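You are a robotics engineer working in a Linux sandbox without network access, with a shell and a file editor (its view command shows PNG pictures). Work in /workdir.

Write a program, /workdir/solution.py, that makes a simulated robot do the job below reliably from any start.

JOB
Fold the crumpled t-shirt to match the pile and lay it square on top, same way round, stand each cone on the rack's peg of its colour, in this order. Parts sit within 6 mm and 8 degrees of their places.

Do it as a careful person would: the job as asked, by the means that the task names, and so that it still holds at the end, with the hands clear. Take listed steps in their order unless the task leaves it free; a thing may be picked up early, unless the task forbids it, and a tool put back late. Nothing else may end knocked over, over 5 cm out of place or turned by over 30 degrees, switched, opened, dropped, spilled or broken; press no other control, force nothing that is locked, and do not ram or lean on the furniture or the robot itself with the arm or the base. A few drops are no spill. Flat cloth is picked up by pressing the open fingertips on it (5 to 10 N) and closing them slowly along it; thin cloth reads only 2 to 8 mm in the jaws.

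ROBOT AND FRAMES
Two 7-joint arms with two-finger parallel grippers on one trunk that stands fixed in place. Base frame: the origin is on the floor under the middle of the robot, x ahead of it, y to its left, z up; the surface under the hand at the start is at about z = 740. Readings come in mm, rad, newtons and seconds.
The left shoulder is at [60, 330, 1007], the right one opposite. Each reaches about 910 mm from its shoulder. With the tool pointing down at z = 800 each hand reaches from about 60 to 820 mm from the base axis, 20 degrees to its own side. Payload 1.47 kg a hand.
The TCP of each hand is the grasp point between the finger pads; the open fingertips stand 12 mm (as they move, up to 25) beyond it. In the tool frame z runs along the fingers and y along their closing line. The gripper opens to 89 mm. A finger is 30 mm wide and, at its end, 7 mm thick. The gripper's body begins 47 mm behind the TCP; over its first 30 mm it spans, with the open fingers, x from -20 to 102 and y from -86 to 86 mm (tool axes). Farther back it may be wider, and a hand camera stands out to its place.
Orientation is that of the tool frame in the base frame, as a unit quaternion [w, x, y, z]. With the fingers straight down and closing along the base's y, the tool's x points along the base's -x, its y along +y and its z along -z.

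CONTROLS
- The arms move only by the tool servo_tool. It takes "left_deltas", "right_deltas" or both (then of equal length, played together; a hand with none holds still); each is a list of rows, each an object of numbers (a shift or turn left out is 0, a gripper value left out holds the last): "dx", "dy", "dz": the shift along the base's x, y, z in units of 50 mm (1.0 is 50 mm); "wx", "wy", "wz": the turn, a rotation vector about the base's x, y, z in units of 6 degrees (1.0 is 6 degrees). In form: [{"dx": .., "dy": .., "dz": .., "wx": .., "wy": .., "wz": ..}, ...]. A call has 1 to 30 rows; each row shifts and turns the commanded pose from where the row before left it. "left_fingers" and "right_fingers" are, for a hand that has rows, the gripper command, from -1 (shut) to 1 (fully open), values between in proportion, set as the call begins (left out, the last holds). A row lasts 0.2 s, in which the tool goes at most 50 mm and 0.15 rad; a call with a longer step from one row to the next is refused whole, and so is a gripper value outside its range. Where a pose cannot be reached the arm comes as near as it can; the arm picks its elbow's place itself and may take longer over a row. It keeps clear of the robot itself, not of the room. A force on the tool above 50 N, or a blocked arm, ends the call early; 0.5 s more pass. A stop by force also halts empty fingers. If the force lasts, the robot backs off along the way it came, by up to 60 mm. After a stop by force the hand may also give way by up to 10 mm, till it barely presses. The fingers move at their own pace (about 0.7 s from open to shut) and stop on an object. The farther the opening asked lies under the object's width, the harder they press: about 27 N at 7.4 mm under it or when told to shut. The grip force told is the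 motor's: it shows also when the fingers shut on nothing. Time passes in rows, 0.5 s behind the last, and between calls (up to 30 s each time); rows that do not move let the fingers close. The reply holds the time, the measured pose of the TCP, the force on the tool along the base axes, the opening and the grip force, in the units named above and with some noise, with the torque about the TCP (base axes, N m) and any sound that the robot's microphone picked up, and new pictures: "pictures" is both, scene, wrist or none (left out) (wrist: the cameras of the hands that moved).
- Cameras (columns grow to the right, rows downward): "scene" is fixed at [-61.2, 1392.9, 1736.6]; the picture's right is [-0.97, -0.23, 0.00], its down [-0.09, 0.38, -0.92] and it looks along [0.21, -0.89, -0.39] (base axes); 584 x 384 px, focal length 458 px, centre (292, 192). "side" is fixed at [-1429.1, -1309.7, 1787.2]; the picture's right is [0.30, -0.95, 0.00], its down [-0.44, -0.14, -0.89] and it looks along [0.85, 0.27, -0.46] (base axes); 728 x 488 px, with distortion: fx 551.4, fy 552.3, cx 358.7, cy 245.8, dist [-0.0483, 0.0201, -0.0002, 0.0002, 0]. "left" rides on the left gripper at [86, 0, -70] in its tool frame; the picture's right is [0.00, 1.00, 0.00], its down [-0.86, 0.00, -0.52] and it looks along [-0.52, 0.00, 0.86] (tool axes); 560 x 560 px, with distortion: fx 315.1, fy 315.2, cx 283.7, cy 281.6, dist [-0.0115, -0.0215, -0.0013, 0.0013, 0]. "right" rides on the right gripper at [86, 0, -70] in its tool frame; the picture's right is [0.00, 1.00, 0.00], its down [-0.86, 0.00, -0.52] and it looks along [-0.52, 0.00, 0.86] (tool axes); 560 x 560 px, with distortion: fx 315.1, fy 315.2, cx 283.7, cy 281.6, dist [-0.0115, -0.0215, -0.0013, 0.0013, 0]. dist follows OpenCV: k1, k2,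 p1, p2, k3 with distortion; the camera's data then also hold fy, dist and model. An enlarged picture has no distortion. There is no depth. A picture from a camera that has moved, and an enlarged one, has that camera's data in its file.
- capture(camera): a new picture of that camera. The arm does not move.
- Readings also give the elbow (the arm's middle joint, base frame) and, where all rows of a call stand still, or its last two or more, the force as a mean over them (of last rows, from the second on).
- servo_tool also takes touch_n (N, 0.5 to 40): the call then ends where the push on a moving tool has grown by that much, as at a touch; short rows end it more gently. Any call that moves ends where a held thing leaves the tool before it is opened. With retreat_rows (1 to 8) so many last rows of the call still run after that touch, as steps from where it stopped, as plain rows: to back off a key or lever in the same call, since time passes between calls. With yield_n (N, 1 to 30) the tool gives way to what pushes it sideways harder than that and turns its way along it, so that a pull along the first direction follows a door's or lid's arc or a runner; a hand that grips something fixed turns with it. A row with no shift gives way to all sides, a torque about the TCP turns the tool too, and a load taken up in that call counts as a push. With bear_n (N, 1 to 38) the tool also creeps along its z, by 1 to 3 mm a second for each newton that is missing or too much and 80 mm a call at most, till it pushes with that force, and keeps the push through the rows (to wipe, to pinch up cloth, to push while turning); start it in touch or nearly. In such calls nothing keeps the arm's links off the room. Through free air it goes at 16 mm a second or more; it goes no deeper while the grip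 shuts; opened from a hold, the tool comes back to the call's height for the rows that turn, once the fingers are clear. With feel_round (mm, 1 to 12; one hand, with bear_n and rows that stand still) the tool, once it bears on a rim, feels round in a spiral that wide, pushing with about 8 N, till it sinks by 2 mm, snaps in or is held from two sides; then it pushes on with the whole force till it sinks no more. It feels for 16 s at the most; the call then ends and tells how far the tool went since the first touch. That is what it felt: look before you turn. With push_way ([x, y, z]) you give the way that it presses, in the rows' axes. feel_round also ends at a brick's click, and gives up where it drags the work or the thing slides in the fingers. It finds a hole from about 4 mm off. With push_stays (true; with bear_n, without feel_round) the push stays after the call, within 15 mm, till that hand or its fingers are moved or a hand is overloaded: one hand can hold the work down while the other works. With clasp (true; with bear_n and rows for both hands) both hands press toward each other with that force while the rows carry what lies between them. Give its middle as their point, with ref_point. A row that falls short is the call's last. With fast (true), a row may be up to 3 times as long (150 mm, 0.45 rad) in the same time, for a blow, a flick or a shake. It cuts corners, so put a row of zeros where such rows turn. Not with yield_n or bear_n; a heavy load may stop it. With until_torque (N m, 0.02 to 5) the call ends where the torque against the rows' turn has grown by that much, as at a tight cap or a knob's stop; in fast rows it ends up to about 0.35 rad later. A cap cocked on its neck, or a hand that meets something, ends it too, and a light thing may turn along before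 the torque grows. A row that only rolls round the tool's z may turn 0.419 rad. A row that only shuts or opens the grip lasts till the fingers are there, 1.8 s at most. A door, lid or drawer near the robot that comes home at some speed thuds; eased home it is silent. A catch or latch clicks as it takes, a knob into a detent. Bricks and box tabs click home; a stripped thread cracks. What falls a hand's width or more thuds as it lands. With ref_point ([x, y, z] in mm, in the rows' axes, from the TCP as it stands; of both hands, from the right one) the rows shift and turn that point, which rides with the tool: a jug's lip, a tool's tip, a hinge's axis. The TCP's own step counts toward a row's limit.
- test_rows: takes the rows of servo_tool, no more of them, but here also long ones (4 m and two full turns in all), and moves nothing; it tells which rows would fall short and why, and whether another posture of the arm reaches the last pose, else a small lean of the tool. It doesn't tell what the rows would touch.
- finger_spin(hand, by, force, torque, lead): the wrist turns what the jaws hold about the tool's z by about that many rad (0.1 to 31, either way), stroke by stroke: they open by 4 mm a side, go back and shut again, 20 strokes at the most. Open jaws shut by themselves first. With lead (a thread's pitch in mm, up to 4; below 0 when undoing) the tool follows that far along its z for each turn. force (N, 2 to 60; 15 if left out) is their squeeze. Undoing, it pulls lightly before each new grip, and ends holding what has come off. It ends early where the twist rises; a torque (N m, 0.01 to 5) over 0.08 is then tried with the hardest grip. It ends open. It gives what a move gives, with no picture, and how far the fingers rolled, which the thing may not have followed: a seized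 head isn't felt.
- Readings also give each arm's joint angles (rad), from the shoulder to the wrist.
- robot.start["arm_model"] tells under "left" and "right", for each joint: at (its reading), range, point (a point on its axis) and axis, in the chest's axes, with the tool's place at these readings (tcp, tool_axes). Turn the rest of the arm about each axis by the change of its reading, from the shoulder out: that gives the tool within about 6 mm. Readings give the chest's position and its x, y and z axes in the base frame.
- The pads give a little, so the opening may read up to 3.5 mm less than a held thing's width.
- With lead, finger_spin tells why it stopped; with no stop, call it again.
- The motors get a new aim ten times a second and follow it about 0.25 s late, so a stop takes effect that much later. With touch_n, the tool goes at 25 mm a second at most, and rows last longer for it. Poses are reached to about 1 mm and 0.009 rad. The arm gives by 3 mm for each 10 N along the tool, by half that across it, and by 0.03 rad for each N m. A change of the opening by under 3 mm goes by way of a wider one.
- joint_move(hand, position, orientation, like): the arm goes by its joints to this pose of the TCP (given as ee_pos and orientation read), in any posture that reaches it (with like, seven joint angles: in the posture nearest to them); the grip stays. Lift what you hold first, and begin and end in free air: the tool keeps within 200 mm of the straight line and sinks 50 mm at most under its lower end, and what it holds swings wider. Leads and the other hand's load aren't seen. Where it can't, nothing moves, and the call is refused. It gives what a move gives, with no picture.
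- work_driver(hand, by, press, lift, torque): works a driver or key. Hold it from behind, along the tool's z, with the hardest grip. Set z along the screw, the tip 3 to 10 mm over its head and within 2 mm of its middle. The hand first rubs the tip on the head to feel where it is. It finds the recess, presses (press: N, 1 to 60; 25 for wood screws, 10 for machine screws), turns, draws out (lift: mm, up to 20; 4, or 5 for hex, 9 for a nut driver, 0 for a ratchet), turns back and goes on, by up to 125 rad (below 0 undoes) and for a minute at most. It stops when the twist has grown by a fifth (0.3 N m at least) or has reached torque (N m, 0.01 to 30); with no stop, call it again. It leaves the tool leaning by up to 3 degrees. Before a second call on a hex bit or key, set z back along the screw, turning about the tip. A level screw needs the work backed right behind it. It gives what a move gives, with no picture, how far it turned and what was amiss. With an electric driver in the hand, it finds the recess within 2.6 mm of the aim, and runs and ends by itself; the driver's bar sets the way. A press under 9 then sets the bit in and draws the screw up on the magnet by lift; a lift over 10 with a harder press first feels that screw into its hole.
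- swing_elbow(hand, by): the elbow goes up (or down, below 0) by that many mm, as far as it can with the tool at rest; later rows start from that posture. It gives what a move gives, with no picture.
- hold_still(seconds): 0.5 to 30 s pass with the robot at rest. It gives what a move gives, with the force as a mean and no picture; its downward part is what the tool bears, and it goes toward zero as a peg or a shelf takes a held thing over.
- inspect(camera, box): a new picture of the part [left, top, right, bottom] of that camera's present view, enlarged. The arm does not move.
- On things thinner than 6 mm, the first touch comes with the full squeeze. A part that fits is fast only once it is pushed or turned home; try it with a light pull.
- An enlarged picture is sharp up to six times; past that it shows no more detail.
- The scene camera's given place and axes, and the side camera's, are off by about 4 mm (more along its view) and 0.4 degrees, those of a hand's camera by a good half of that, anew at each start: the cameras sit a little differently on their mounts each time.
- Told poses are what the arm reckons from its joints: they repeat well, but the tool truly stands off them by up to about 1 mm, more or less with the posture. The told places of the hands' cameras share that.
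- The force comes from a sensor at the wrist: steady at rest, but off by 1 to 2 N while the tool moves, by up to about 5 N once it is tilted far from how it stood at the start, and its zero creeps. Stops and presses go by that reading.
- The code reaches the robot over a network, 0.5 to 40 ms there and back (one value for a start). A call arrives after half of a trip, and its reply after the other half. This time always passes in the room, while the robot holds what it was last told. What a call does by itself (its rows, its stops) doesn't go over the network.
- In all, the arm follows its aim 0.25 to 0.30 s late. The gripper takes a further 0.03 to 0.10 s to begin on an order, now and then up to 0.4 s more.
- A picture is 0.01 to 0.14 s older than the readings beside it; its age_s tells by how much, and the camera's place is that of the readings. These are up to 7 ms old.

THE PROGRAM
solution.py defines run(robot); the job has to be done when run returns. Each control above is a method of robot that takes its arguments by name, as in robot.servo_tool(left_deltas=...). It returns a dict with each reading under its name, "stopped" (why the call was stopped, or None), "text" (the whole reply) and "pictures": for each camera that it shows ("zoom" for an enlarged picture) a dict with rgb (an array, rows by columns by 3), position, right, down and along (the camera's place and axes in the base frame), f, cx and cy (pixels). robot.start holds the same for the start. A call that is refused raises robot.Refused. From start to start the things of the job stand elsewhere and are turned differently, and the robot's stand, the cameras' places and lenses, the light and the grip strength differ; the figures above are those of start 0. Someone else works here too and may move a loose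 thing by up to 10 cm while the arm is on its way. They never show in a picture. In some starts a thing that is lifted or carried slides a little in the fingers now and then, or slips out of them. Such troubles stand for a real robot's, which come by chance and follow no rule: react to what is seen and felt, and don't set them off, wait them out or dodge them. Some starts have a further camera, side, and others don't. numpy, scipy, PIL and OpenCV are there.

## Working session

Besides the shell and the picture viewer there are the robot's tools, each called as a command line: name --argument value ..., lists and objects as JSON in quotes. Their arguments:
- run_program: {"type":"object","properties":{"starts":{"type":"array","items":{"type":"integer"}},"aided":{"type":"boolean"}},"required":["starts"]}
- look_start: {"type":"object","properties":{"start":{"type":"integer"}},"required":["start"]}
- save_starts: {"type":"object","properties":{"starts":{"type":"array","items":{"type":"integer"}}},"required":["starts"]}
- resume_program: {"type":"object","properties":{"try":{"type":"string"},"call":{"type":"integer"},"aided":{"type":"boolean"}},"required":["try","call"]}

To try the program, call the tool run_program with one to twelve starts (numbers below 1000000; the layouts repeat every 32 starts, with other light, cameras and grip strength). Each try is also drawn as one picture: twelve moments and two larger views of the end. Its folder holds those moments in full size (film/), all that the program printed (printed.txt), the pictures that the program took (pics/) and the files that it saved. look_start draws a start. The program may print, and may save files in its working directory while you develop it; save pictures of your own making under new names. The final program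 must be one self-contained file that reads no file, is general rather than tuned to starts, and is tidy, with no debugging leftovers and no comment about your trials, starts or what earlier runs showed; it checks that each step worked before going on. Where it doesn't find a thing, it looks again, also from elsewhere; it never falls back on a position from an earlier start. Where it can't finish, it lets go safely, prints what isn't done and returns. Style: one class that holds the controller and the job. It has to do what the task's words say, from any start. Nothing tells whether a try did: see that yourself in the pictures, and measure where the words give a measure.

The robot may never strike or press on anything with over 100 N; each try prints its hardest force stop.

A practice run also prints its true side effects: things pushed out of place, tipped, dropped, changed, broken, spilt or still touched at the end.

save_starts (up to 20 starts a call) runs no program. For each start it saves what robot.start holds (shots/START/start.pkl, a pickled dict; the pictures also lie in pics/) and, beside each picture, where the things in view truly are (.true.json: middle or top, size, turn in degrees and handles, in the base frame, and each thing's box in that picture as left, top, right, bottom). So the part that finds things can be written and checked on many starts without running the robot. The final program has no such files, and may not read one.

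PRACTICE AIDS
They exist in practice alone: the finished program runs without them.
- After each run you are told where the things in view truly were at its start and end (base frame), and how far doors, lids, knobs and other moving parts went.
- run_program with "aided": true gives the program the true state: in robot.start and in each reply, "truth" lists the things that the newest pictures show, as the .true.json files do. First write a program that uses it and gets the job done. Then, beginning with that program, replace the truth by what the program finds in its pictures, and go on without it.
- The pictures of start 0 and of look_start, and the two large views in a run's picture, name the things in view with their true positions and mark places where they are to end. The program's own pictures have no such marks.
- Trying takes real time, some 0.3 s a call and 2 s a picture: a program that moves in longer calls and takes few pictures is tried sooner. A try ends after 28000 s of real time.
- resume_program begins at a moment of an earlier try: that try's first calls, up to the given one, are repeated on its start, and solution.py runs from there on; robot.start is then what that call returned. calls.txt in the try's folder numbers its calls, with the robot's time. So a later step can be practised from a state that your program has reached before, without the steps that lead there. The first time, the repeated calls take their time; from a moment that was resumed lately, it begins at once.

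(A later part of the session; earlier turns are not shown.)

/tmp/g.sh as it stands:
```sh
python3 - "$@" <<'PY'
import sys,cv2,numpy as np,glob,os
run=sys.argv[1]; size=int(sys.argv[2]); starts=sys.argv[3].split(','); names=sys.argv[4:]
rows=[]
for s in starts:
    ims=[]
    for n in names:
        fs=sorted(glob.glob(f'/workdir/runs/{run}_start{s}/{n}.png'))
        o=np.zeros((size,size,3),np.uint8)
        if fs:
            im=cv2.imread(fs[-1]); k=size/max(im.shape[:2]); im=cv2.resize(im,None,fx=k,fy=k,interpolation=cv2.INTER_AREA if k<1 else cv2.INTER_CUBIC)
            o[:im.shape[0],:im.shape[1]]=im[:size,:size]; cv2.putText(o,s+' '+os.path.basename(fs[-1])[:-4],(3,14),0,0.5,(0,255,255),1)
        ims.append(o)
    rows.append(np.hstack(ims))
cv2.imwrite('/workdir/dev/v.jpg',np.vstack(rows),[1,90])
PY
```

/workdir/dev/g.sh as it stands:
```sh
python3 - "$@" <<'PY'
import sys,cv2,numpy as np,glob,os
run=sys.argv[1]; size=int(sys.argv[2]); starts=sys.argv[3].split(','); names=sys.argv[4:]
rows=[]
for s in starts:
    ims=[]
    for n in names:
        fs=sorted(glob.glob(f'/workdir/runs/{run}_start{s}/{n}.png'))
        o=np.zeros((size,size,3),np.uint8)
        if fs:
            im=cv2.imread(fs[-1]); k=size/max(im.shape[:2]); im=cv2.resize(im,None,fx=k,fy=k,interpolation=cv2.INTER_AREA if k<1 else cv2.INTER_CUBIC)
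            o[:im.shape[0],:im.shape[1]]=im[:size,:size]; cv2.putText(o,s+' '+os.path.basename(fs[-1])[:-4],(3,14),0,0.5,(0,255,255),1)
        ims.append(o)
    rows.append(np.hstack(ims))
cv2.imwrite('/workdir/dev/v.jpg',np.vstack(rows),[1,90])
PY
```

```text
    Trouble.__init__ = lambda self, m: (_T(self, m), log('== TROUBLE', m), print(m))[0]
                                        ~~^^^^^^^^^
RecursionError: maximum recursion depth exceeded

start 132: the program crashed; ended at 193 s after 106 calls; force stops 0; side effects: none; picture: runs/024_start132/film.png
truly, at the start (base frame, mm): teal t-shirt middle [712.0, 161.0, 772.0], its own corners (two of the hem, then the upper outer ends) [[633.0, 172.0, 741.0], [706.0, 166.0, 741.0], [740.0, 54.0, 741.0], [673.0, 247.0, 741.0]], the middle of its top edge [789.0, 122.0, 745.0], 21% lying open; peg rack middle [580.0, -593.0, 768.0], turned -171.0 degrees; batch thread cone middle [503.0, -792.0, 782.0], turned 77.0 degrees; batch thread cone middle [338.0, -487.0, 782.0], turned 120.0 degrees; batch thread cone middle [398.0, -636.0, 788.0], turned 99.0 degrees; batch thread cone middle [367.0, -846.0, 782.0], turned 157.0 degrees; batch thread cone middle [431.0, -732.0, 788.0], turned 46.0 degrees; folded teal t-shirt middle [421.0, 114.0, 798.0], turned -84.0 degrees; folded teal t-shirt middle [427.0, 112.0, 777.0], turned -83.0 degrees; folded teal t-shirt middle [425.0, 114.0, 756.0], turned -85.0 degrees; t-shirt board middle [425.0, 113.0, 743.0], turned -84.0 degrees; thread board middle [378.0, -679.0, 743.0], turned -95.0 degrees
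truly, at the end (base frame, mm): teal t-shirt middle [525.0, -248.0, 756.0], its own corners (two of the hem, then the upper outer ends) [[335.0, -72.0, 750.0], [451.0, -150.0, 742.0], [614.0, -375.0, 745.0], [578.0, -312.0, 763.0]], the middle of its top edge [684.0, -294.0, 742.0], 35% lying open; peg rack middle [580.0, -593.0, 768.0], turned -171.0 degrees; batch thread cone middle [503.0, -792.0, 782.0], turned 77.0 degrees; batch thread cone middle [558.0, -731.0, 782.0], turned 121.0 degrees; batch thread cone middle [398.0, -636.0, 788.0], turned 99.0 degrees; batch thread cone middle [367.0, -846.0, 782.0], turned 157.0 degrees; batch thread cone middle [431.0, -732.0, 788.0], turned 46.0 degrees; folded teal t-shirt middle [421.0, 114.0, 798.0], turned -84.0 degrees; folded teal t-shirt middle [427.0, 112.0, 777.0], turned -83.0 degrees; folded teal t-shirt middle [425.0, 114.0, 756.0], turned -85.0 degrees; t-shirt board middle [425.0, 113.0, 743.0], turned -84.0 degrees; thread board middle [378.0, -679.0, 743.0], turned -95.0 degrees
truly, parts that move: mailer right front ear turns from 90 (shut) to 0 (open) degrees: -0 at the start, -0 to -0 on the way, -0 at the end; mailer front wall turns from 90 (shut) to 0 (open) degrees: 0 at the start, 0 to 0 on the way, 0 at the end
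Traceback (most recent call last):
  File "solution.py", line 1549, in run
    Job(robot).do()
    ~~~~~~~~~~~~~^^
  File "solution.py", line 1428, in do
    self.fold_shirt()
    ~~~~~~~~~~~~~~~^^
  File "solution.py", line 1545, in _shirt_dbg
    _shirt(self)
    ~~~~~~^^^^^^
  File "solution.py", line 1413, in fold_shirt
    step = step()
  File "solution.py", line 1511, in step
    return inner(self)
  File "solution.py", line 1342, in spread
    self.lay_by_hem(outline, *hem)
    ~~~~~~~~~~~~~~~^^^^^^^^^^^^^^^
  File "solution.py", line 716, in lay_by_hem
    span = self.stretch(hanging, span - 6, 8, 290)
  File "solution.py", line 1560, in lose
    drop(j, hand); j.carry_both([station(span)])
                   ~~~~~~~~~~~~^^^^^^^^^^^^^^^^^
  File "solution.py", line 662, in carry_both
    self.carry({hand: [station[hand] for station in stations] for hand in HANDS}, speed, **options)
    ~~~~~~~~~~^^^^^^^^^^^^^^^^^^^^^^^^^^^^^^^^^^^^^^^^^^^^^^^^^^^^^^^^^^^^^^^^^^^^^^^^^^^^^^^^^^^^^
  File "solution.py", line 597, in carry
    raise Trouble("the cloth got away")
          ~~~~~~~^^^^^^^^^^^^^^^^^^^^^^
  File "solution.py", line 1589, in <lambda>
    Trouble.__init__ = lambda self, m: (_T(self, m), log('== TROUBLE', m))[0]
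                                        ~~^^^^^^^^^
  File "solution.py", line 1497, in <lambda>
    Trouble.__init__ = lambda self, m: (_T(self, m), log('== TROUBLE', m), print(m))[0]
                                        ~~^^^^^^^^^
  File "solution.py", line 1497, in <lambda>
    Trouble.__init__ = lambda self, m: (_T(self, m), log('== TROUBLE', m), print(m))[0]
                                        ~~^^^^^^^^^
  File "solution.py", line 1497, in <lambda>
    Trouble.__init__ = lambda self, m: (_T(self, m), log('== TROUBLE', m), print(m))[0]
                                        ~~^^^^^^^^^
RecursionError: maximum recursion depth exceeded

start 138: the program crashed; ended at 459 s after 236 calls; force stops 0; side effects: none; picture: runs/024_start138/film.png
truly, at the start (base frame, mm): teal t-shirt middle [696.0, 523.0, 772.0], its own corners (two of the hem, then the upper outer ends) [[622.0, 494.0, 741.0], [688.0, 524.0, 741.0], [773.0, 445.0, 741.0], [620.0, 579.0, 741.0]], the middle of its top edge [782.0, 528.0, 745.0], 21% lying open; peg rack middle [491.0, -312.0, 768.0], turned -81.0 degrees; batch thread cone middle [243.0, -105.0, 782.0], turned -156.0 degrees; batch thread cone middle [440.0, -499.0, 782.0], turned -64.0 degrees; batch thread cone middle [370.0, -179.0, 782.0], turned 59.0 degrees; batch thread cone middle [253.0, -490.0, 782.0], turned -67.0 degrees; batch thread cone middle [282.0, -358.0, 788.0], turned 56.0 degrees; thread board middle [317.0, -325.0, 743.0], turned -90.0 degrees; folded teal t-shirt middle [387.0, 447.0, 798.0], turned -92.0 degrees; folded teal t-shirt middle [391.0, 440.0, 777.0], turned -91.0 degrees; folded teal t-shirt middle [392.0, 448.0, 756.0], turned -93.0 degrees; t-shirt board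 middle [392.0, 446.0, 743.0], turned -92.0 degrees; hemmed pair of shorts middle [582.0, -625.0, 771.0], its own corners (two of the hem, then the upper outer ends) [[567.0, -607.0, 741.0], [569.0, -689.0, 741.0], [633.0, -685.0, 743.0], [634.0, -564.0, 742.0]], the middle of its top edge [644.0, -623.0, 741.0], 16% lying open
truly, at the end (base frame, mm): teal t-shirt middle [486.0, 71.0, 755.0], its own corners (two of the hem, then the upper outer ends) [[716.0, 168.0, 746.0], [552.0, 108.0, 742.0], [327.0, 17.0, 741.0], [499.0, 77.0, 741.0]], the middle of its top edge [380.0, -67.0, 742.0], 35% lying open; peg rack middle [491.0, -312.0, 768.0], turned -81.0 degrees; batch thread cone middle [346.0, -498.0, 782.0], turned -155.0 degrees; batch thread cone middle [440.0, -499.0, 782.0], turned -64.0 degrees; batch thread cone middle [621.0, -243.0, 782.0], turned 58.0 degrees; batch thread cone middle [253.0, -490.0, 782.0], turned -67.0 degrees; batch thread cone middle [282.0, -358.0, 788.0], turned 56.0 degrees; thread board middle [317.0, -325.0, 743.0], turned -90.0 degrees; folded teal t-shirt middle [387.0, 447.0, 798.0], turned -92.0 degrees; folded teal t-shirt middle [391.0, 440.0, 777.0], turned -91.0 degrees; folded teal t-shirt middle [392.0, 448.0, 756.0], turned -93.0 degrees; t-shirt board middle [392.0, 446.0, 743.0], turned -92.0 degrees
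Traceback (most recent call last):
  File "solution.py", line 1549, in run
    Job(robot).do()
    ~~~~~~~~~~~~~^^
  File "solution.py", line 1428, in do
    self.fold_shirt()
    ~~~~~~~~~~~~~~~^^
  File "solution.py", line 1545, in _shirt_dbg
    _shirt(self)
    ~~~~~~^^^^^^
  File "solution.py", line 1413, in fold_shirt
    step = step()
  File "solution.py", line 1511, in step
    return inner(self)
  File "solution.py", line 1382, in fold_up
    self.fold_across(outline, frame)
    ~~~~~~~~~~~~~~~~^^^^^^^^^^^^^^^^
  File "solution.py", line 795, in fold_across
    self.turn_over({hand: (self.from_frame(frame, (2 * CROSS_FOLD - held[hand], aside[hand] - side * SHOULDER_SLACK)), 0.6 * (CROSS_FOLD - held[hand]),
    ~~~~~~~~~~~~~~^^^^^^^^^^^^^^^^^^^^^^^^^^^^^^^^^^^^^^^^^^^^^^^^^^^^^^^^^^^^^^^^^^^^^^^^^^^^^^^^^^^^^^^^^^^^^^^^^^^^^^^^^^^^^^^^^^^^^^^^^^^^^^^^^^^^^
  File "solution.py", line 744, in turn_over
    self.carry(paths, 200.0)
    ~~~~~~~~~~^^^^^^^^^^^^^^
  File "solution.py", line 1571, in lose
    return carry(paths, *a, **k)
  File "solution.py", line 597, in carry
    raise Trouble("the cloth got away")
          ~~~~~~~^^^^^^^^^^^^^^^^^^^^^^
  File "solution.py", line 1589, in <lambda>
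    Trouble.__init__ = lambda self, m: (_T(self, m), log('== TROUBLE', m))[0]
                                        ~~^^^^^^^^^
  File "solution.py", line 1497, in <lambda>
    Trouble.__init__ = lambda self, m: (_T(self, m), log('== TROUBLE', m), print(m))[0]
                                        ~~^^^^^^^^^
  File "solution.py", line 1497, in <lambda>
    Trouble.__init__ = lambda self, m: (_T(self, m), log('== TROUBLE', m), print(m))[0]
                                        ~~^^^^^^^^^
  File "solution.py", line 1497, in <lambda>
    Trouble.__init__ = lambda self, m: (_T(self, m), log('== TROUBLE', m), print(m))[0]
                                        ~~^^^^^^^^^
RecursionError: maximum recursion depth exceeded

start 147: the program crashed; ended at 339 s after 190 calls; force stops 0; side effects: none; picture: runs/024_start147/film.png
truly, at the start (base frame, mm): teal t-shirt middle [640.0, 377.0, 772.0], its own corners (two of the hem, then the upper outer ends) [[561.0, 388.0, 741.0], [634.0, 382.0, 741.0], [669.0, 270.0, 741.0], [601.0, 463.0, 741.0]], the middle of its top edge [717.0, 338.0, 745.0], 20% lying open; peg rack middle [559.0, -484.0, 768.0], turned -57.0 degrees; batch thread cone middle [287.0, -234.0, 782.0], turned -32.0 degrees; batch thread cone middle [219.0, -429.0, 782.0], turned -178.0 degrees; batch thread cone middle [279.0, -576.0, 782.0], turned 1.0 degrees; batch thread cone middle [377.0, -452.0, 788.0], turned -102.0 degrees; batch thread cone middle [303.0, -299.0, 782.0], turned 91.0 degrees; elastic spindle middle [387.0, -790.0, 768.0], turned -90.0 degrees; folded teal t-shirt middle [368.0, 324.0, 798.0], turned -84.0 degrees; folded teal t-shirt middle [375.0, 322.0, 777.0], turned -83.0 degrees; folded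 teal t-shirt middle [373.0, 325.0, 756.0], turned -86.0 degrees; thread board middle [317.0, -425.0, 743.0], turned -90.0 degrees; t-shirt board middle [373.0, 323.0, 743.0], turned -84.0 degrees; hemmed pair of shorts middle [582.0, -725.0, 771.0], its own corners (two of the hem, then the upper outer ends) [[567.0, -707.0, 741.0], [569.0, -789.0, 741.0], [634.0, -785.0, 743.0], [634.0, -664.0, 742.0]], the middle of its top edge [644.0, -723.0, 741.0], 16% lying open
truly, at the end (base frame, mm): teal t-shirt middle [339.0, 64.0, 757.0], its own corners (two of the hem, then the upper outer ends) [[420.0, 61.0, 782.0], [431.0, 60.0, 741.0], [434.0, -1.0, 741.0], [352.0, 54.0, 777.0]], the middle of its top edge [376.0, -17.0, 757.0], 24% lying open; peg rack middle [559.0, -484.0, 768.0], turned -57.0 degrees; batch thread cone middle [438.0, -554.0, 782.0], turned 2.0 degrees; batch thread cone middle [219.0, -429.0, 782.0], turned -178.0 degrees; batch thread cone middle [279.0, -576.0, 782.0], turned 1.0 degrees; batch thread cone middle [377.0, -452.0, 788.0], turned -102.0 degrees; batch thread cone middle [367.0, -607.0, 782.0], turned 91.0 degrees; folded teal t-shirt middle [368.0, 324.0, 798.0], turned -84.0 degrees; folded teal t-shirt middle [375.0, 322.0, 777.0], turned -83.0 degrees; folded teal t-shirt middle [373.0, 325.0, 756.0], turned -86.0 degrees; t-shirt board middle [373.0, 323.0, 743.0], turned -84.0 degrees; elastic spindle middle [387.0, -790.0, 768.0], turned -90.0 degrees; thread board middle [317.0, -425.0, 743.0], turned -90.0 degrees; hemmed pair of shorts middle [582.0, -725.0, 771.0], its own corners (two of the hem, then the upper outer ends) [[567.0, -707.0, 741.0], [569.0, -789.0, 741.0], [634.0, -785.0, 743.0], [634.0, -664.0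, 742.0]], the middle of its top edge [644.0, -723.0, 741.0], 16% lying open
Traceback (most recent call last):
  File "solution.py", line 1549, in run
    Job(robot).do()
    ~~~~~~~~~~~~~^^
  File "solution.py", line 1428, in do
    self.fold_shirt()
    ~~~~~~~~~~~~~~~^^
  File "solution.py", line 1545, in _shirt_dbg
    _shirt(self)
    ~~~~~~^^^^^^
  File "solution.py", line 1413, in fold_shirt
    step = step()
  File "solution.py", line 1511, in step
    return inner(self)
  File "solution.py", line 1394, in stack
    self.lay_on_pile(shape, frame, floor)
    ~~~~~~~~~~~~~~~~^^^^^^^^^^^^^^^^^^^^^
  File "solution.py", line 817, in lay_on_pile
    self.carry_both([at(frame, drop * 0.2, floor + drop * 0.6), at(frame, drop * 0.5, high), at(self.pile, drop + 10, high)], 160.0, rest=2)
    ~~~~~~~~~~~~~~~^^^^^^^^^^^^^^^^^^^^^^^^^^^^^^^^^^^^^^^^^^^^^^^^^^^^^^^^^^^^^^^^^^^^^^^^^^^^^^^^^^^^^^^^^^^^^^^^^^^^^^^^^^^^^^^^^^^^^^^^^
  File "solution.py", line 662, in carry_both
    self.carry({hand: [station[hand] for station in stations] for hand in HANDS}, speed, **options)
    ~~~~~~~~~~^^^^^^^^^^^^^^^^^^^^^^^^^^^^^^^^^^^^^^^^^^^^^^^^^^^^^^^^^^^^^^^^^^^^^^^^^^^^^^^^^^^^^
  File "solution.py", line 1571, in lose
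    return carry(paths, *a, **k)
  File "solution.py", line 597, in carry
    raise Trouble("the cloth got away")
          ~~~~~~~^^^^^^^^^^^^^^^^^^^^^^
  File "solution.py", line 1589, in <lambda>
    Trouble.__init__ = lambda self, m: (_T(self, m), log('== TROUBLE', m))[0]
                                        ~~^^^^^^^^^
  File "solution.py", line 1497, in <lambda>
    Trouble.__init__ = lambda self, m: (_T(self, m), log('== TROUBLE', m), print(m))[0]
                                        ~~^^^^^^^^^
  File "solution.py", line 1497, in <lambda>
    Trouble.__init__ = lambda self, m: (_T(self, m), log('== TROUBLE', m), print(m))[0]
                                        ~~^^^^^^^^^
  File "solution.py", line 1497, in <lambda>
    Trouble.__init__ = lambda self, m: (_T(self, m), log('== TROUBLE', m), print(m))[0]
                                        ~~^^^^^^^^^
RecursionError: maximum recursion depth exceeded

start 148: the program crashed; ended at 277 s after 143 calls; force stops 0; side effects: none; picture: runs/024_start148/film.png
truly, at the start (base frame, mm): teal t-shirt middle [793.0, 303.0, 772.0], its own corners (two of the hem, then the upper outer ends) [[719.0, 274.0, 741.0], [785.0, 304.0, 741.0], [871.0, 225.0, 741.0], [717.0, 359.0, 741.0]], the middle of its top edge [880.0, 308.0, 745.0], 20% lying open; peg rack middle [609.0, -540.0, 768.0], turned -69.0 degrees; batch thread cone middle [362.0, -486.0, 788.0], turned 9.0 degrees; batch thread cone middle [326.0, -570.0, 782.0], turned -148.0 degrees; batch thread cone middle [458.0, -349.0, 757.0], turned -10.0 degrees; batch thread cone middle [415.0, -569.0, 788.0], turned -102.0 degrees; batch thread cone middle [309.0, -368.0, 755.0], turned -122.0 degrees; folded teal t-shirt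 middle [456.0, 241.0, 798.0], turned -81.0 degrees; folded teal t-shirt middle [462.0, 240.0, 777.0], turned -80.0 degrees; folded teal t-shirt middle [461.0, 242.0, 756.0], turned -82.0 degrees; t-shirt board middle [460.0, 241.0, 743.0], turned -81.0 degrees; thread board middle [417.0, -525.0, 743.0], turned -90.0 degrees
truly, at the end (base frame, mm): teal t-shirt middle [619.0, -140.0, 751.0], its own corners (two of the hem, then the upper outer ends) [[370.0, -254.0, 743.0], [577.0, -68.0, 771.0], [788.0, -158.0, 745.0], [625.0, -59.0, 775.0]], the middle of its top edge [686.0, -9.0, 757.0], 41% lying open; peg rack middle [609.0, -540.0, 768.0], turned -69.0 degrees; batch thread cone middle [362.0, -486.0, 788.0], turned 9.0 degrees; batch thread cone middle [326.0, -570.0, 782.0], turned -148.0 degrees; batch thread cone middle [515.0, -680.0, 782.0], turned -42.0 degrees; batch thread cone middle [415.0, -569.0, 788.0], turned -102.0 degrees; batch thread cone middle [369.0, -705.0, 782.0], turned 25.0 degrees
truly, parts that move: mailer right front ear turns from 90 (shut) to 0 (open) degrees: -0 at the start, -0 to -0 on the way, -0 at the end; mailer front wall turns from 90 (shut) to 0 (open) degrees: 0 at the start, 0 to 0 on the way, 0 at the end; mailer left front ear turns from 90 (shut) to 0 (open) degrees: -0 at the start, -0 to -0 on the way, -0 at the end
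Traceback (most recent call last):
  File "solution.py", line 1549, in run
    Job(robot).do()
    ~~~~~~~~~~~~~^^
  File "solution.py", line 1428, in do
    self.fold_shirt()
    ~~~~~~~~~~~~~~~^^
  File "solution.py", line 1545, in _shirt_dbg
    _shirt(self)
    ~~~~~~^^^^^^
  File "solution.py", line 1413, in fold_shirt
    step = step()
  File "solution.py", line 1511, in step
    return inner(self)
  File "solution.py", line 1346, in spread
    self.lay_by_ends(outline, *ends)
    ~~~~~~~~~~~~~~~~^^^^^^^^^^^^^^^^
  File "solution.py", line 680, in lay_by_ends
    poses[hand] = self.pinch_pose(hand, np.r_[corner + inward * 17, TABLE + 3], bearing(inward), PINCH)
                  ~~~~~~~~~~~~~~~^^^^^^^^^^^^^^^^^^^^^^^^^^^^^^^^^^^^^^^^^^^^^^^^^^^^^^^^^^^^^^^^^^^^^^
  File "solution.py", line 554, in pinch_pose
    raise Trouble("the cloth is out of reach")
          ~~~~~~~^^^^^^^^^^^^^^^^^^^^^^^^^^^^^
  File "solution.py", line 1589, in <lambda>
    Trouble.__init__ = lambda self, m: (_T(self, m), log('== TROUBLE', m))[0]
                                        ~~^^^^^^^^^
  File "solution.py", line 1497, in <lambda>
    Trouble.__init__ = lambda self, m: (_T(self, m), log('== TROUBLE', m), print(m))[0]
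                                        ~~^^^^^^^^^
  File "solution.py", line 1497, in <lambda>
    Trouble.__init__ = lambda self, m: (_T(self, m), log('== TROUBLE', m), print(m))[0]
                                        ~~^^^^^^^^^
  File "solution.py", line 1497, in <lambda>
    Trouble.__init__ = lambda self, m: (_T(self, m), log('== TROUBLE', m), print(m))[0]
                                        ~~^^^^^^^^^
RecursionError: maximum recursion depth exceeded

start 151: the program crashed; ended at 194 s after 104 calls; force stops 0; side effects: none; picture: runs/024_start151/film.png
truly, at the start (base frame, mm): teal t-shirt middle [772.0, 370.0, 772.0], its own corners (two of the hem, then the upper outer ends) [[694.0, 380.0, 741.0], [766.0, 375.0, 741.0], [803.0, 264.0, 741.0], [732.0, 455.0, 741.0]], the middle of its top edge [851.0, 333.0, 745.0], 21% lying open; peg rack middle [645.0, -311.0, 768.0], turned -78.0 degrees; batch thread cone middle [336.0, -484.0, 786.0], turned -92.0 degrees; batch thread cone middle [498.0, -261.0, 782.0], turned -108.0 degrees; batch thread cone middle [350.0, -598.0, 782.0], turned -127.0 degrees; batch thread cone middle [403.0, -494.0, 788.0], turned 161.0 degrees; batch thread cone middle [477.0, -367.0, 788.0], turned 113.0 degrees; folded teal t-shirt middle [464.0, 323.0, 798.0], turned -100.0 degrees; folded teal t-shirt middle [466.0, 308.0, 777.0], turned -99.0 degrees; folded teal t-shirt middle [469.0, 322.0, 756.0], turned -101.0 degrees; thread board middle [417.0, -425.0, 743.0], turned -90.0 degrees; t-shirt board middle [468.0, 321.0, 743.0], turned -100.0 degrees
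truly, at the end (base frame, mm): teal t-shirt middle [535.0, -3.0, 744.0], its own corners (two of the hem, then the upper outer ends) [[747.0, 166.0, 750.0], [763.0, -146.0, 748.0], [448.0, -202.0, 741.0], [462.0, 145.0, 741.0]], the middle of its top edge [336.0, -8.0, 742.0], 93% lying open; peg rack middle [646.0, -311.0, 768.0], turned -79.0 degrees; batch thread cone middle [336.0, -484.0, 786.0], turned -92.0 degrees; batch thread cone middle [544.0, -471.0, 782.0], turned -107.0 degrees; batch thread cone middle [350.0, -598.0, 782.0], turned -127.0 degrees; batch thread cone middle [403.0, -494.0, 788.0], turned 161.0 degrees; batch thread cone middle [477.0, -367.0, 788.0], turned 113.0 degrees; thread board middle [417.0, -425.0, 743.0], turned -90.0 degrees; elastic spindle middle [487.0, -790.0, 768.0], turned -90.0 degrees
Traceback (most recent call last):
  File "solution.py", line 1549, in run
    Job(robot).do()
    ~~~~~~~~~~~~~^^
  File "solution.py", line 1428, in do
    self.fold_shirt()
    ~~~~~~~~~~~~~~~^^
  File "solution.py", line 1545, in _shirt_dbg
    _shirt(self)
    ~~~~~~^^^^^^
  File "solution.py", line 1413, in fold_shirt
    step = step()
  File "solution.py", line 1511, in step
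    return inner(self)
  File "solution.py", line 1359, in fold_sleeves
    self.fold_sleeve(hand, outline, frame)
    ~~~~~~~~~~~~~~~~^^^^^^^^^^^^^^^^^^^^^^
  File "solution.py", line 765, in fold_sleeve
    self.fold_side(hand, frame, seen, (seen[0] - SKEW * radius, CHEST_FOLD - radius), 0.7 * radius, 4 if hand == "left" else 6, 0.4)
    ~~~~~~~~~~~~~~^^^^^^^^^^^^^^^^^^^^^^^^^^^^^^^^^^^^^^^^^^^^^^^^^^^^^^^^^^^^^^^^^^^^^^^^^^^^^^^^^^^^^^^^^^^^^^^^^^^^^^^^^^^^^^^^^^
  File "solution.py", line 751, in fold_side
    self.turn_over({hand: (self.from_frame(frame, goal, SIDE[hand]), height, outward * lean)}, layers)
    ~~~~~~~~~~~~~~^^^^^^^^^^^^^^^^^^^^^^^^^^^^^^^^^^^^^^^^^^^^^^^^^^^^^^^^^^^^^^^^^^^^^^^^^^^^^^^^^^^^
  File "solution.py", line 744, in turn_over
    self.carry(paths, 200.0)
    ~~~~~~~~~~^^^^^^^^^^^^^^
  File "solution.py", line 1585, in lose
    return carry(paths, *a, **k)
  File "solution.py", line 597, in carry
    raise Trouble("the cloth got away")
          ~~~~~~~^^^^^^^^^^^^^^^^^^^^^^
  File "solution.py", line 1589, in <lambda>
    Trouble.__init__ = lambda self, m: (_T(self, m), log('== TROUBLE', m))[0]
                                        ~~^^^^^^^^^
  File "solution.py", line 1497, in <lambda>
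    Trouble.__init__ = lambda self, m: (_T(self, m), log('== TROUBLE', m), print(m))[0]
                                        ~~^^^^^^^^^
  File "solution.py", line 1497, in <lambda>
    Trouble.__init__ = lambda self, m: (_T(self, m), log('== TROUBLE', m), print(m))[0]
                                        ~~^^^^^^^^^
  File "solution.py", line 1497, in <lambda>
    Trouble.__init__ = lambda self, m: (_T(self, m), log('== TROUBLE', m), print(m))[0]
                                        ~~^^^^^^^^^
RecursionError: maximum recursion depth exceeded

start 134: the program ran to its end; ended at 329 s after 173 calls; force stops 0; side effects: none; picture: runs/024_start134/film.png
truly, at the start (base frame, mm): teal t-shirt middle [745.0, 177.0, 772.0], its own corners (two of the hem, then the upper outer ends) [[666.0, 184.0, 741.0], [739.0, 182.0, 741.0], [780.0, 72.0, 741.0], [702.0, 261.0, 741.0]], the middle of its top edge [825.0, 143.0, 745.0], 21% lying open; peg rack middle [674.0, -616.0, 768.0], turned 49.0 degrees; batch thread cone middle [380.0, -427.0, 782.0], turned 67.0 degrees; batch thread cone middle [341.0, -743.0, 782.0], turned 179.0 degrees; batch thread cone middle [449.0, -793.0, 782.0], turned 58.0 degrees; batch thread cone middle [471.0, -710.0, 788.0], turned -147.0 degrees; batch thread cone middle [479.0, -527.0, 788.0], turned 135.0 degrees; folded teal t-shirt middle [469.0, 159.0, 798.0], turned -97.0 degrees; folded teal t-shirt middle [471.0, 147.0, 777.0], turned -95.0 degrees; thread board middle [424.0, -622.0, 743.0], turned -93.0 degrees; folded teal t-shirt middle [473.0, 158.0, 756.0], turned -98.0 degrees; t-shirt board middle [473.0, 157.0, 743.0], turned -97.0 degrees
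truly, at the end (base frame, mm): teal t-shirt middle [456.0, 162.0, 824.0], its own corners (two of the hem, then the upper outer ends) [[535.0, 193.0, 815.0], [535.0, 132.0, 823.0], [461.0, 128.0, 818.0], [480.0, 232.0, 828.0]], the middle of its top edge [561.0, 145.0, 815.0], 26% lying open; peg rack middle [674.0, -616.0, 768.0], turned 49.0 degrees; batch thread cone middle [562.0, -544.0, 782.0], turned 67.0 degrees; batch thread cone middle [341.0, -743.0, 782.0], turned 179.0 degrees; batch thread cone middle [449.0, -793.0, 782.0], turned 58.0 degrees; batch thread cone middle [471.0, -710.0, 788.0], turned -147.0 degrees; batch thread cone middle [479.0, -527.0, 788.0], turned 135.0 degrees; thread board middle [424.0, -622.0, 743.0], turned -93.0 degrees

start 146: the program crashed; ended at 94 s after 62 calls; force stops 0; side effects: none; picture: runs/024_start146/film.png
truly, at the start (base frame, mm): teal t-shirt middle [755.0, 484.0, 772.0], its own corners (two of the hem, then the upper outer ends) [[680.0, 508.0, 741.0], [750.0, 489.0, 741.0], [765.0, 374.0, 741.0], [732.0, 575.0, 741.0]], the middle of its top edge [825.0, 432.0, 745.0], 21% lying open; peg rack middle [575.0, -188.0, 768.0], turned -81.0 degrees; batch thread cone middle [346.0, -217.0, 786.0], turned -166.0 degrees; batch thread cone middle [618.0, -518.0, 782.0], turned 84.0 degrees; batch thread cone middle [415.0, -159.0, 757.0], turned -151.0 degrees; batch thread cone middle [301.0, -315.0, 782.0], turned -67.0 degrees; batch thread cone middle [529.0, -390.0, 782.0], turned -144.0 degrees; folded teal t-shirt middle [469.0, 447.0, 798.0], turned -103.0 degrees; folded teal t-shirt middle [470.0, 433.0, 777.0], turned -102.0 degrees; thread board middle [417.0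, -325.0, 743.0], turned -90.0 degrees; folded teal t-shirt middle [473.0, 447.0, 756.0], turned -104.0 degrees; t-shirt board middle [473.0, 445.0, 743.0], turned -103.0 degrees
truly, at the end (base frame, mm): teal t-shirt middle [755.0, 484.0, 772.0], its own corners (two of the hem, then the upper outer ends) [[680.0, 508.0, 741.0], [750.0, 489.0, 741.0], [765.0, 374.0, 741.0], [732.0, 575.0, 741.0]], the middle of its top edge [825.0, 432.0, 745.0], 21% lying open; peg rack middle [575.0, -188.0, 768.0], turned -81.0 degrees; batch thread cone middle [317.0, -223.0, 787.0], turned -175.0 degrees; batch thread cone middle [618.0, -518.0, 782.0], turned 84.0 degrees; batch thread cone middle [616.0, -363.0, 782.0], turned 32.0 degrees; batch thread cone middle [301.0, -315.0, 782.0], turned -67.0 degrees; batch thread cone middle [529.0, -390.0, 782.0], turned -144.0 degrees; thread board middle [417.0, -325.0, 743.0], turned -90.0 degrees; folded teal t-shirt middle [469.0, 447.0, 798.0], turned -103.0 degrees; folded teal t-shirt middle [470.0, 433.0, 777.0], turned -102.0 degrees; folded teal t-shirt middle [473.0, 447.0, 756.0], turned -104.0 degrees; t-shirt board middle [473.0, 445.0, 743.0], turned -103.0 degrees
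Traceback (most recent call last):
  File "solution.py", line 1549, in run
    Job(robot).do()
    ~~~~~~~~~~~~~^^
  File "solution.py", line 1427, in do
    self.clear_lane()
    ~~~~~~~~~~~~~~~^^
  File "solution.py", line 1282, in clear_lane
    self.work_through([colour for colour, cone in self.cones.items()
    ~~~~~~~~~~~~~~~~~^^^^^^^^^^^^^^^^^^^^^^^^^^^^^^^^^^^^^^^^^^^^^^^
  File "solution.py", line 1270, in work_through
    step(colour)
    ~~~~^^^^^^^^
  File "solution.py", line 1280, in park
    self.set_down(colour, spot, self.take_upright(colour, np.array([*spot, TABLE])))
                                ~~~~~~~~~~~~~~~~~^^^^^^^^^^^^^^^^^^^^^^^^^^^^^^^^^^
  File "solution.py", line 1218, in take_upright
    tilt = self.take_cone(colour, goal)
  File "solution.py", line 1169, in take_cone
    self.carry_cone(colour, shifted(self.pose("right"), dz=110))
    ~~~~~~~~~~~~~~~^^^^^^^^^^^^^^^^^^^^^^^^^^^^^^^^^^^^^^^^^^^^^
  File "solution.py", line 1142, in carry_cone
    raise Trouble("the %s cone got away" % colour)
          ~~~~~~~^^^^^^^^^^^^^^^^^^^^^^^^^^^^^^^^^
  File "solution.py", line 1589, in <lambda>
    Trouble.__init__ = lambda self, m: (_T(self, m), log('== TROUBLE', m))[0]
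                                        ~~^^^^^^^^^
  File "solution.py", line 1497, in <lambda>
    Trouble.__init__ = lambda self, m: (_T(self, m), log('== TROUBLE', m), print(m))[0]
                                        ~~^^^^^^^^^
  File "solution.py", line 1497, in <lambda>
    Trouble.__init__ = lambda self, m: (_T(self, m), log('== TROUBLE', m), print(m))[0]
                                        ~~^^^^^^^^^
  File "solution.py", line 1497, in <lambda>
    Trouble.__init__ = lambda self, m: (_T(self, m), log('== TROUBLE', m), print(m))[0]
                                        ~~^^^^^^^^^
RecursionError: maximum recursion depth exceeded

start 149: the program ran to its end; ended at 379 s after 201 calls; force stops 0; side effects: none; picture: runs/024_start149/film.png
truly, at the start (base frame, mm): teal t-shirt middle [689.0, 522.0, 772.0], its own corners (two of the hem, then the upper outer ends) [[610.0, 529.0, 741.0], [683.0, 527.0, 741.0], [723.0, 417.0, 741.0], [646.0, 606.0, 741.0]], the middle of its top edge [769.0, 487.0, 745.0], 20% lying open; peg rack middle [601.0, -131.0, 768.0], turned -77.0 degrees; batch thread cone middle [546.0, -392.0, 782.0], turned -65.0 degrees; batch thread cone middle [457.0, -458.0, 782.0], turned -85.0 degrees; batch thread cone middle [423.0, -124.0, 782.0], turned 63.0 degrees; batch thread cone middle [410.0, -216.0, 788.0], turned 144.0 degrees; batch thread cone middle [308.0, -51.0, 782.0], turned 56.0 degrees; thread board middle [367.0, -275.0, 743.0], turned -90.0 degrees; folded teal t-shirt middle [421.0, 486.0, 798.0], turned -77.0 degrees; folded teal t-shirt middle [428.0, 485.0, 777.0], turned -76.0 degrees; folded teal t-shirt middle [426.0, 488.0, 756.0], turned -79.0 degrees; t-shirt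 board middle [426.0, 486.0, 743.0], turned -77.0 degrees
truly, at the end (base frame, mm): teal t-shirt middle [415.0, 481.0, 820.0], its own corners (two of the hem, then the upper outer ends) [[497.0, 531.0, 816.0], [520.0, 435.0, 818.0], [470.0, 484.0, 817.0], [469.0, 480.0, 826.0]], the middle of its top edge [508.0, 514.0, 812.0], 30% lying open; peg rack middle [601.0, -131.0, 768.0], turned -77.0 degrees; batch thread cone middle [546.0, -392.0, 782.0], turned -65.0 degrees; batch thread cone middle [457.0, -458.0, 782.0], turned -85.0 degrees; batch thread cone middle [603.0, -313.0, 782.0], turned 62.0 degrees; batch thread cone middle [410.0, -216.0, 788.0], turned 144.0 degrees; batch thread cone middle [495.0, -279.0, 782.0], turned 56.0 degrees; folded teal t-shirt middle [421.0, 487.0, 798.0], turned -77.0 degrees; folded teal t-shirt middle [428.0, 485.0, 777.0], turned -76.0 degrees; elastic spindle middle [437.0, -640.0, 768.0], turned -90.0 degrees; folded teal t-shirt middle [426.0, 488.0, 756.0], turned -79.0 degrees; t-shirt board middle [426.0, 486.0, 743.0], turned -77.0 degrees; stock thread cone middle [320.0, -1030.0, 1205.0], turned 90.0 degrees; stock thread cone middle [205.0, -1030.0, 1205.0], turned -170.0 degrees
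Not done: the t-shirt does not lie neatly folded on the pile.

start 157: the program crashed; ended at 60 s after 45 calls; force stops 0; side effects: none; picture: runs/024_start157/film.png
truly, at the start (base frame, mm): teal t-shirt middle [794.0, 259.0, 772.0], its own corners (two of the hem, then the upper outer ends) [[715.0, 254.0, 741.0], [787.0, 263.0, 741.0], [844.0, 161.0, 741.0], [739.0, 336.0, 741.0]], the middle of its top edge [878.0, 237.0, 745.0], 20% lying open; peg rack middle [683.0, -598.0, 768.0], turned -112.0 degrees; batch thread cone middle [392.0, -608.0, 785.0], turned -34.0 degrees; batch thread cone middle [424.0, -748.0, 782.0], turned 94.0 degrees; batch thread cone middle [513.0, -445.0, 785.0], turned 24.0 degrees; batch thread cone middle [383.0, -368.0, 782.0], turned -89.0 degrees; batch thread cone middle [618.0, -759.0, 782.0], turned -71.0 degrees; folded teal t-shirt middle [515.0, 191.0, 798.0], turned -81.0 degrees; folded teal t-shirt middle [522.0, 190.0, 777.0], turned -80.0 degrees; folded teal t-shirt middle [520.0, 192.0, 756.0], turned -83.0 degrees; t-shirt board middle [520.0, 191.0, 743.0], turned -82.0 degrees; thread board middle [478.0, -567.0, 743.0], turned -92.0 degrees
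truly, at the end (base frame, mm): teal t-shirt middle [794.0, 259.0, 772.0], its own corners (two of the hem, then the upper outer ends) [[715.0, 254.0, 741.0], [787.0, 263.0, 741.0], [844.0, 161.0, 741.0], [739.0, 336.0, 741.0]], the middle of its top edge [878.0, 237.0, 745.0], 20% lying open; peg rack middle [683.0, -598.0, 768.0], turned -112.0 degrees; batch thread cone middle [392.0, -608.0, 785.0], turned -34.0 degrees; batch thread cone middle [424.0, -748.0, 782.0], turned 94.0 degrees; batch thread cone middle [579.0, -187.0, 782.0], turned 47.0 degrees; batch thread cone middle [383.0, -368.0, 782.0], turned -89.0 degrees; batch thread cone middle [618.0, -759.0, 782.0], turned -71.0 degrees; thread board middle [478.0, -567.0, 743.0], turned -92.0 degrees
Traceback (most recent call last):
  File "solution.py", line 1549, in run
    Job(robot).do()
    ~~~~~~~~~~~~~^^
  File "solution.py", line 1427, in do
    self.clear_lane()
    ~~~~~~~~~~~~~~~^^
  File "solution.py", line 1282, in clear_lane
    self.work_through([colour for colour, cone in self.cones.items()
    ~~~~~~~~~~~~~~~~~^^^^^^^^^^^^^^^^^^^^^^^^^^^^^^^^^^^^^^^^^^^^^^^
  File "solution.py", line 1270, in work_through
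    step(colour)
    ~~~~^^^^^^^^
  File "solution.py", line 1280, in park
    self.set_down(colour, spot, self.take_upright(colour, np.array([*spot, TABLE])))
    ~~~~~~~~~~~~~^^^^^^^^^^^^^^^^^^^^^^^^^^^^^^^^^^^^^^^^^^^^^^^^^^^^^^^^^^^^^^^^^^^
  File "solution.py", line 1192, in set_down
    self.carry_cone(colour, shifted(pose, dz=125), shifted(pose, dz=24))
    ~~~~~~~~~~~~~~~^^^^^^^^^^^^^^^^^^^^^^^^^^^^^^^^^^^^^^^^^^^^^^^^^^^^^
  File "solution.py", line 1142, in carry_cone
    raise Trouble("the %s cone got away" % colour)
          ~~~~~~~^^^^^^^^^^^^^^^^^^^^^^^^^^^^^^^^^
  File "solution.py", line 1589, in <lambda>
    Trouble.__init__ = lambda self, m: (_T(self, m), log('== TROUBLE', m))[0]
                                        ~~^^^^^^^^^
  File "solution.py", line 1497, in <lambda>
    Trouble.__init__ = lambda self, m: (_T(self, m), log('== TROUBLE', m), print(m))[0]
                                        ~~^^^^^^^^^
  File "solution.py", line 1497, in <lambda>
    Trouble.__init__ = lambda self, m: (_T(self, m), log('== TROUBLE', m), print(m))[0]
                                        ~~^^^^^^^^^
  File "solution.py", line 1497, in <lambda>
    Trouble.__init__ = lambda self, m: (_T(self, m), log('== TROUBLE', m), print(m))[0]
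                                        ~~^^^^^^^^^
RecursionError: maximum recursion depth exceeded
```

```bash
cd /workdir; sed -i '/^_T = Trouble.__init__/d; /^Trouble.__init__ = /d' exp/v16.py; grep -n "Trouble.__init__" exp/e16.py exp/v16.py; for s in 129 146 157; do echo "### $s"; tail -12 runs/024_start$s/log.txt | sed 's/ J[-0-9.,]*//g' | cut -c1-190; done
```

```text
exp/e16.py:1:_T = Trouble.__init__
exp/e16.py:2:Trouble.__init__ = lambda self, m: (_T(self, m), log('== TROUBLE', m), print(m))[0]
### 129
#33 se4 t47 | R 292,-305,1190 y-180 l29,0 w88.4 F-0,1,0  
#34 ca0 t47  
#35 se5 t48 | R 365,-172,916 y-199 l0,0 w88.4 F-0,0,0  
#36 ca0 t48  
#37 se16 t53 | R 313,-155,905 y-88 l0,-5 w57.7 F-0,-0,-0  
#38 ca0 t53  
#39 se3 t55 | R 314,-156,854 y-88 l-0,-5 w57.7 F-0,0,0  
#40 se18 t59 | R 314,-155,769 y-88 l0,-5 w57.7 F-0,-0,0  
#41 se2 t60 | R 314,-155,769 y-88 l0,-5 w43.7 F-0,-0,-0  
#42 se1 t61 | R 314,-155,770 y-88 l0,-5 w34.8 F-0,-0,0  
#43 se2 t62 | R 315,-155,797 y-88 l1,-4 w10.4 F1,-1,4  
#44 se3 t63 | R 314,-154,821 y-88 l1,-4 w0.0 F-0,0,-0 STOP stopped in row 3 (right hand): the held thing left the tool; the commanded pose is now the 
### 146
#51 se4 t80 | R 394,-321,1188 y-180 l28,0 w88.8 F-0,-0,-0  
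#52 ca0 t80  
#53 se6 t82 | R 365,-270,949 y-248 l0,-0 w88.8 F-0,-0,-0  
#54 ca0 t82  
#55 se12 t85 | R 343,-215,904 y-179 l9,-8 w58.0 F0,-0,0  
#56 ca0 t85  
#57 se2 t86 | R 332,-205,865 y-179 l10,-8 w58.0 F0,0,0  
#58 se13 t90 | R 344,-214,803 y-179 l10,-8 w58.0 F0,-0,-0  
#59 se2 t91 | R 344,-214,803 y-179 l10,-8 w44.0 F0,-0,-0  
#60 se1 t92 | R 344,-214,803 y-179 l10,-8 w35.6 F0,-0,-0  
#61 se2 t93 | R 344,-215,828 y-179 l10,-8 w35.6 F0,-0,-1  
#62 se3 t94 | R 344,-215,938 y-179 l10,-8 w0.0 F-0,0,-0  
### 157
#34 se5 t45 | R 549,-131,932 y-180 l0,-0 w50.3 F0,0,0  
#35 se4 t46 | R 570,-79,942 y-111 l0,0 w88.4 F0,-0,0  
#36 ca0 t46  
#37 se10 t49 | R 549,-128,904 y-180 l-0,0 w58.5 F0,0,0  
#38 ca0 t49  
#39 se2 t50 | R 549,-130,863 y-180 l-0,-0 w58.5 F0,0,-0  
#40 se13 t53 | R 549,-131,800 y-180 l-0,0 w58.5 F0,0,0  
#41 se2 t54 | R 549,-131,800 y-180 l-0,0 w43.7 F0,-0,0  
#42 se1 t56 | R 549,-130,800 y-180 l-0,0 w33.7 F0,0,0  
#43 se2 t57 | R 549,-130,825 y-180 l-0,0 w33.7 F0,-0,-0  
#44 se3 t58 | R 548,-130,936 y-180 l-0,0 w33.7 F0,-0,-0  
#45 se16 t60 | R 539,-328,935 y-180 l0,-0 w0.0 F-1,-0,0 STOP stopped in row 7 (right hand): the held thing left the tool; the commanded pose is now the ['heard: thud']
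```

```bash
cd /workdir; for s in 128 130 132 138 147 148 151 134 149; do echo "### $s $(grep '^pile' runs/024_start$s/log.txt | sed 's/.*)) //' | awk '{printf "%.0f %.0f %.0f %.0f",$1,$2,$3,$4}')"; grep -E "variant|-- step|size|onpile|shirt_done|TROUBLE|FAULT" runs/024_start$s/log.txt | cut -c1-150 | awk '{ if ($1=="--") printf "%s(%s) ", $3, $4; else printf "%s; ", $0 }'; echo; done; grep z_side runs/024_start1{34,49}/log.txt | cut -c1-420; bash dev/g.sh 024 300 134,149,147,138 '*_fold_sleeves' '*_fold_up' '*_stack' '*_pile' z_side
```

```text
### 128 247 32 64 32
variant 0 {'SHOULDER_SLACK': 2.0}; unravel(t70) spread(t94) == FAULT left; 
### 130 246 -51 -21 -51
variant 2 {'SHOULDER_SLACK': 8.0}; unravel(t90) spread(t113) spread(t149) == FAULT left; 
### 132 251 -247 -217 -247
variant 3 {'SHOULDER_SLACK': 2.0}; unravel(t45) spread(t67) spread(t112) spread(t155) == FAULT right; 
### 138 200 104 134 104
variant 4 {'SHOULDER_SLACK': 8.0}; unravel(t70) spread(t96) spread(t124) spread(t160) spread(t198) spread(t240) fold_sleeves(t273) spread(t278) fold_sleeves(t303) fold_up(t342) fold_up(t379) fold_up(t402) == FAULT left; 
### 147 202 -37 -7 -37
variant 5 {'SHOULDER_SLACK': 8.0}; unravel(t70) spread(t88) spread(t122) fold_sleeves(t159) spread(t162) fold_sleeves(t186) fold_up(t226) fold_up(t268) stack(t298) size [216. 188.]; == FAULT right; 
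### 148 302 -121 -91 -121
variant 6 {'SHOULDER_SLACK': 2.0}; unravel(t144) spread(t172) spread(t211) unravel(t247) spread(t272) 
### 151 298 -39 46 2
variant 7 {'SHOULDER_SLACK': 8.0}; unravel(t43) spread(t69) spread(t106) spread(t139) fold_sleeves(t170) == FAULT left; 
### 134 300 -197 -167 -197
variant 8 {'SHOULDER_SLACK': 8.0}; unravel(t41) spread(t61) spread(t102) fold_sleeves(t134) fold_up(t171) fold_up(t219) fold_up(t243) stack(t283) size [210. 176.]; onpile [-113.  -97.] [109.  95.]; shirt_done True; 
### 149 251 117 202 181
variant 10 {'SHOULDER_SLACK': 8.0}; unravel(t66) spread(t90) spread(t122) fold_sleeves(t150) spread(t155) fold_sleeves(t189) fold_up(t227) fold_up(t267) fold_up(t291) stack(t332) size [221. 197.]; onpile [-112. -120.] [104. 111.]; shirt_done False; 
runs/024_start134/log.txt:== z_side {'name': 'teal t-shirt', 'centre': [456.0, 162.0, 824.0], 'corners': [[353.0, 82.0, 824.0], [539.0, 56.0, 821.0], [567.0, 233.0, 838.0], [372.0, 252.0, 822.0]], 'top_z': 848.0, 'own_corners': [[535.0, 193.0, 815.0], [535.0, 132.0, 823.0], [461.0, 128.0, 818.0], [480.0, 232.0, 828.0]], 'lies_open': 0.26, 'neck': [561.0, 145.0, 815.0]}
runs/024_start149/log.txt:== z_side {'name': 'teal t-shirt', 'centre': [415.0, 481.0, 820.0], 'corners': [[296.0, 550.0, 818.0], [339.0, 380.0, 821.0], [531.0, 392.0, 835.0], [457.0, 611.0, 825.0]], 'top_z': 840.0, 'own_corners': [[497.0, 531.0, 816.0], [520.0, 435.0, 818.0], [470.0, 484.0, 817.0], [469.0, 480.0, 826.0]], 'lies_open': 0.3, 'neck': [508.0, 514.0, 812.0]}
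```

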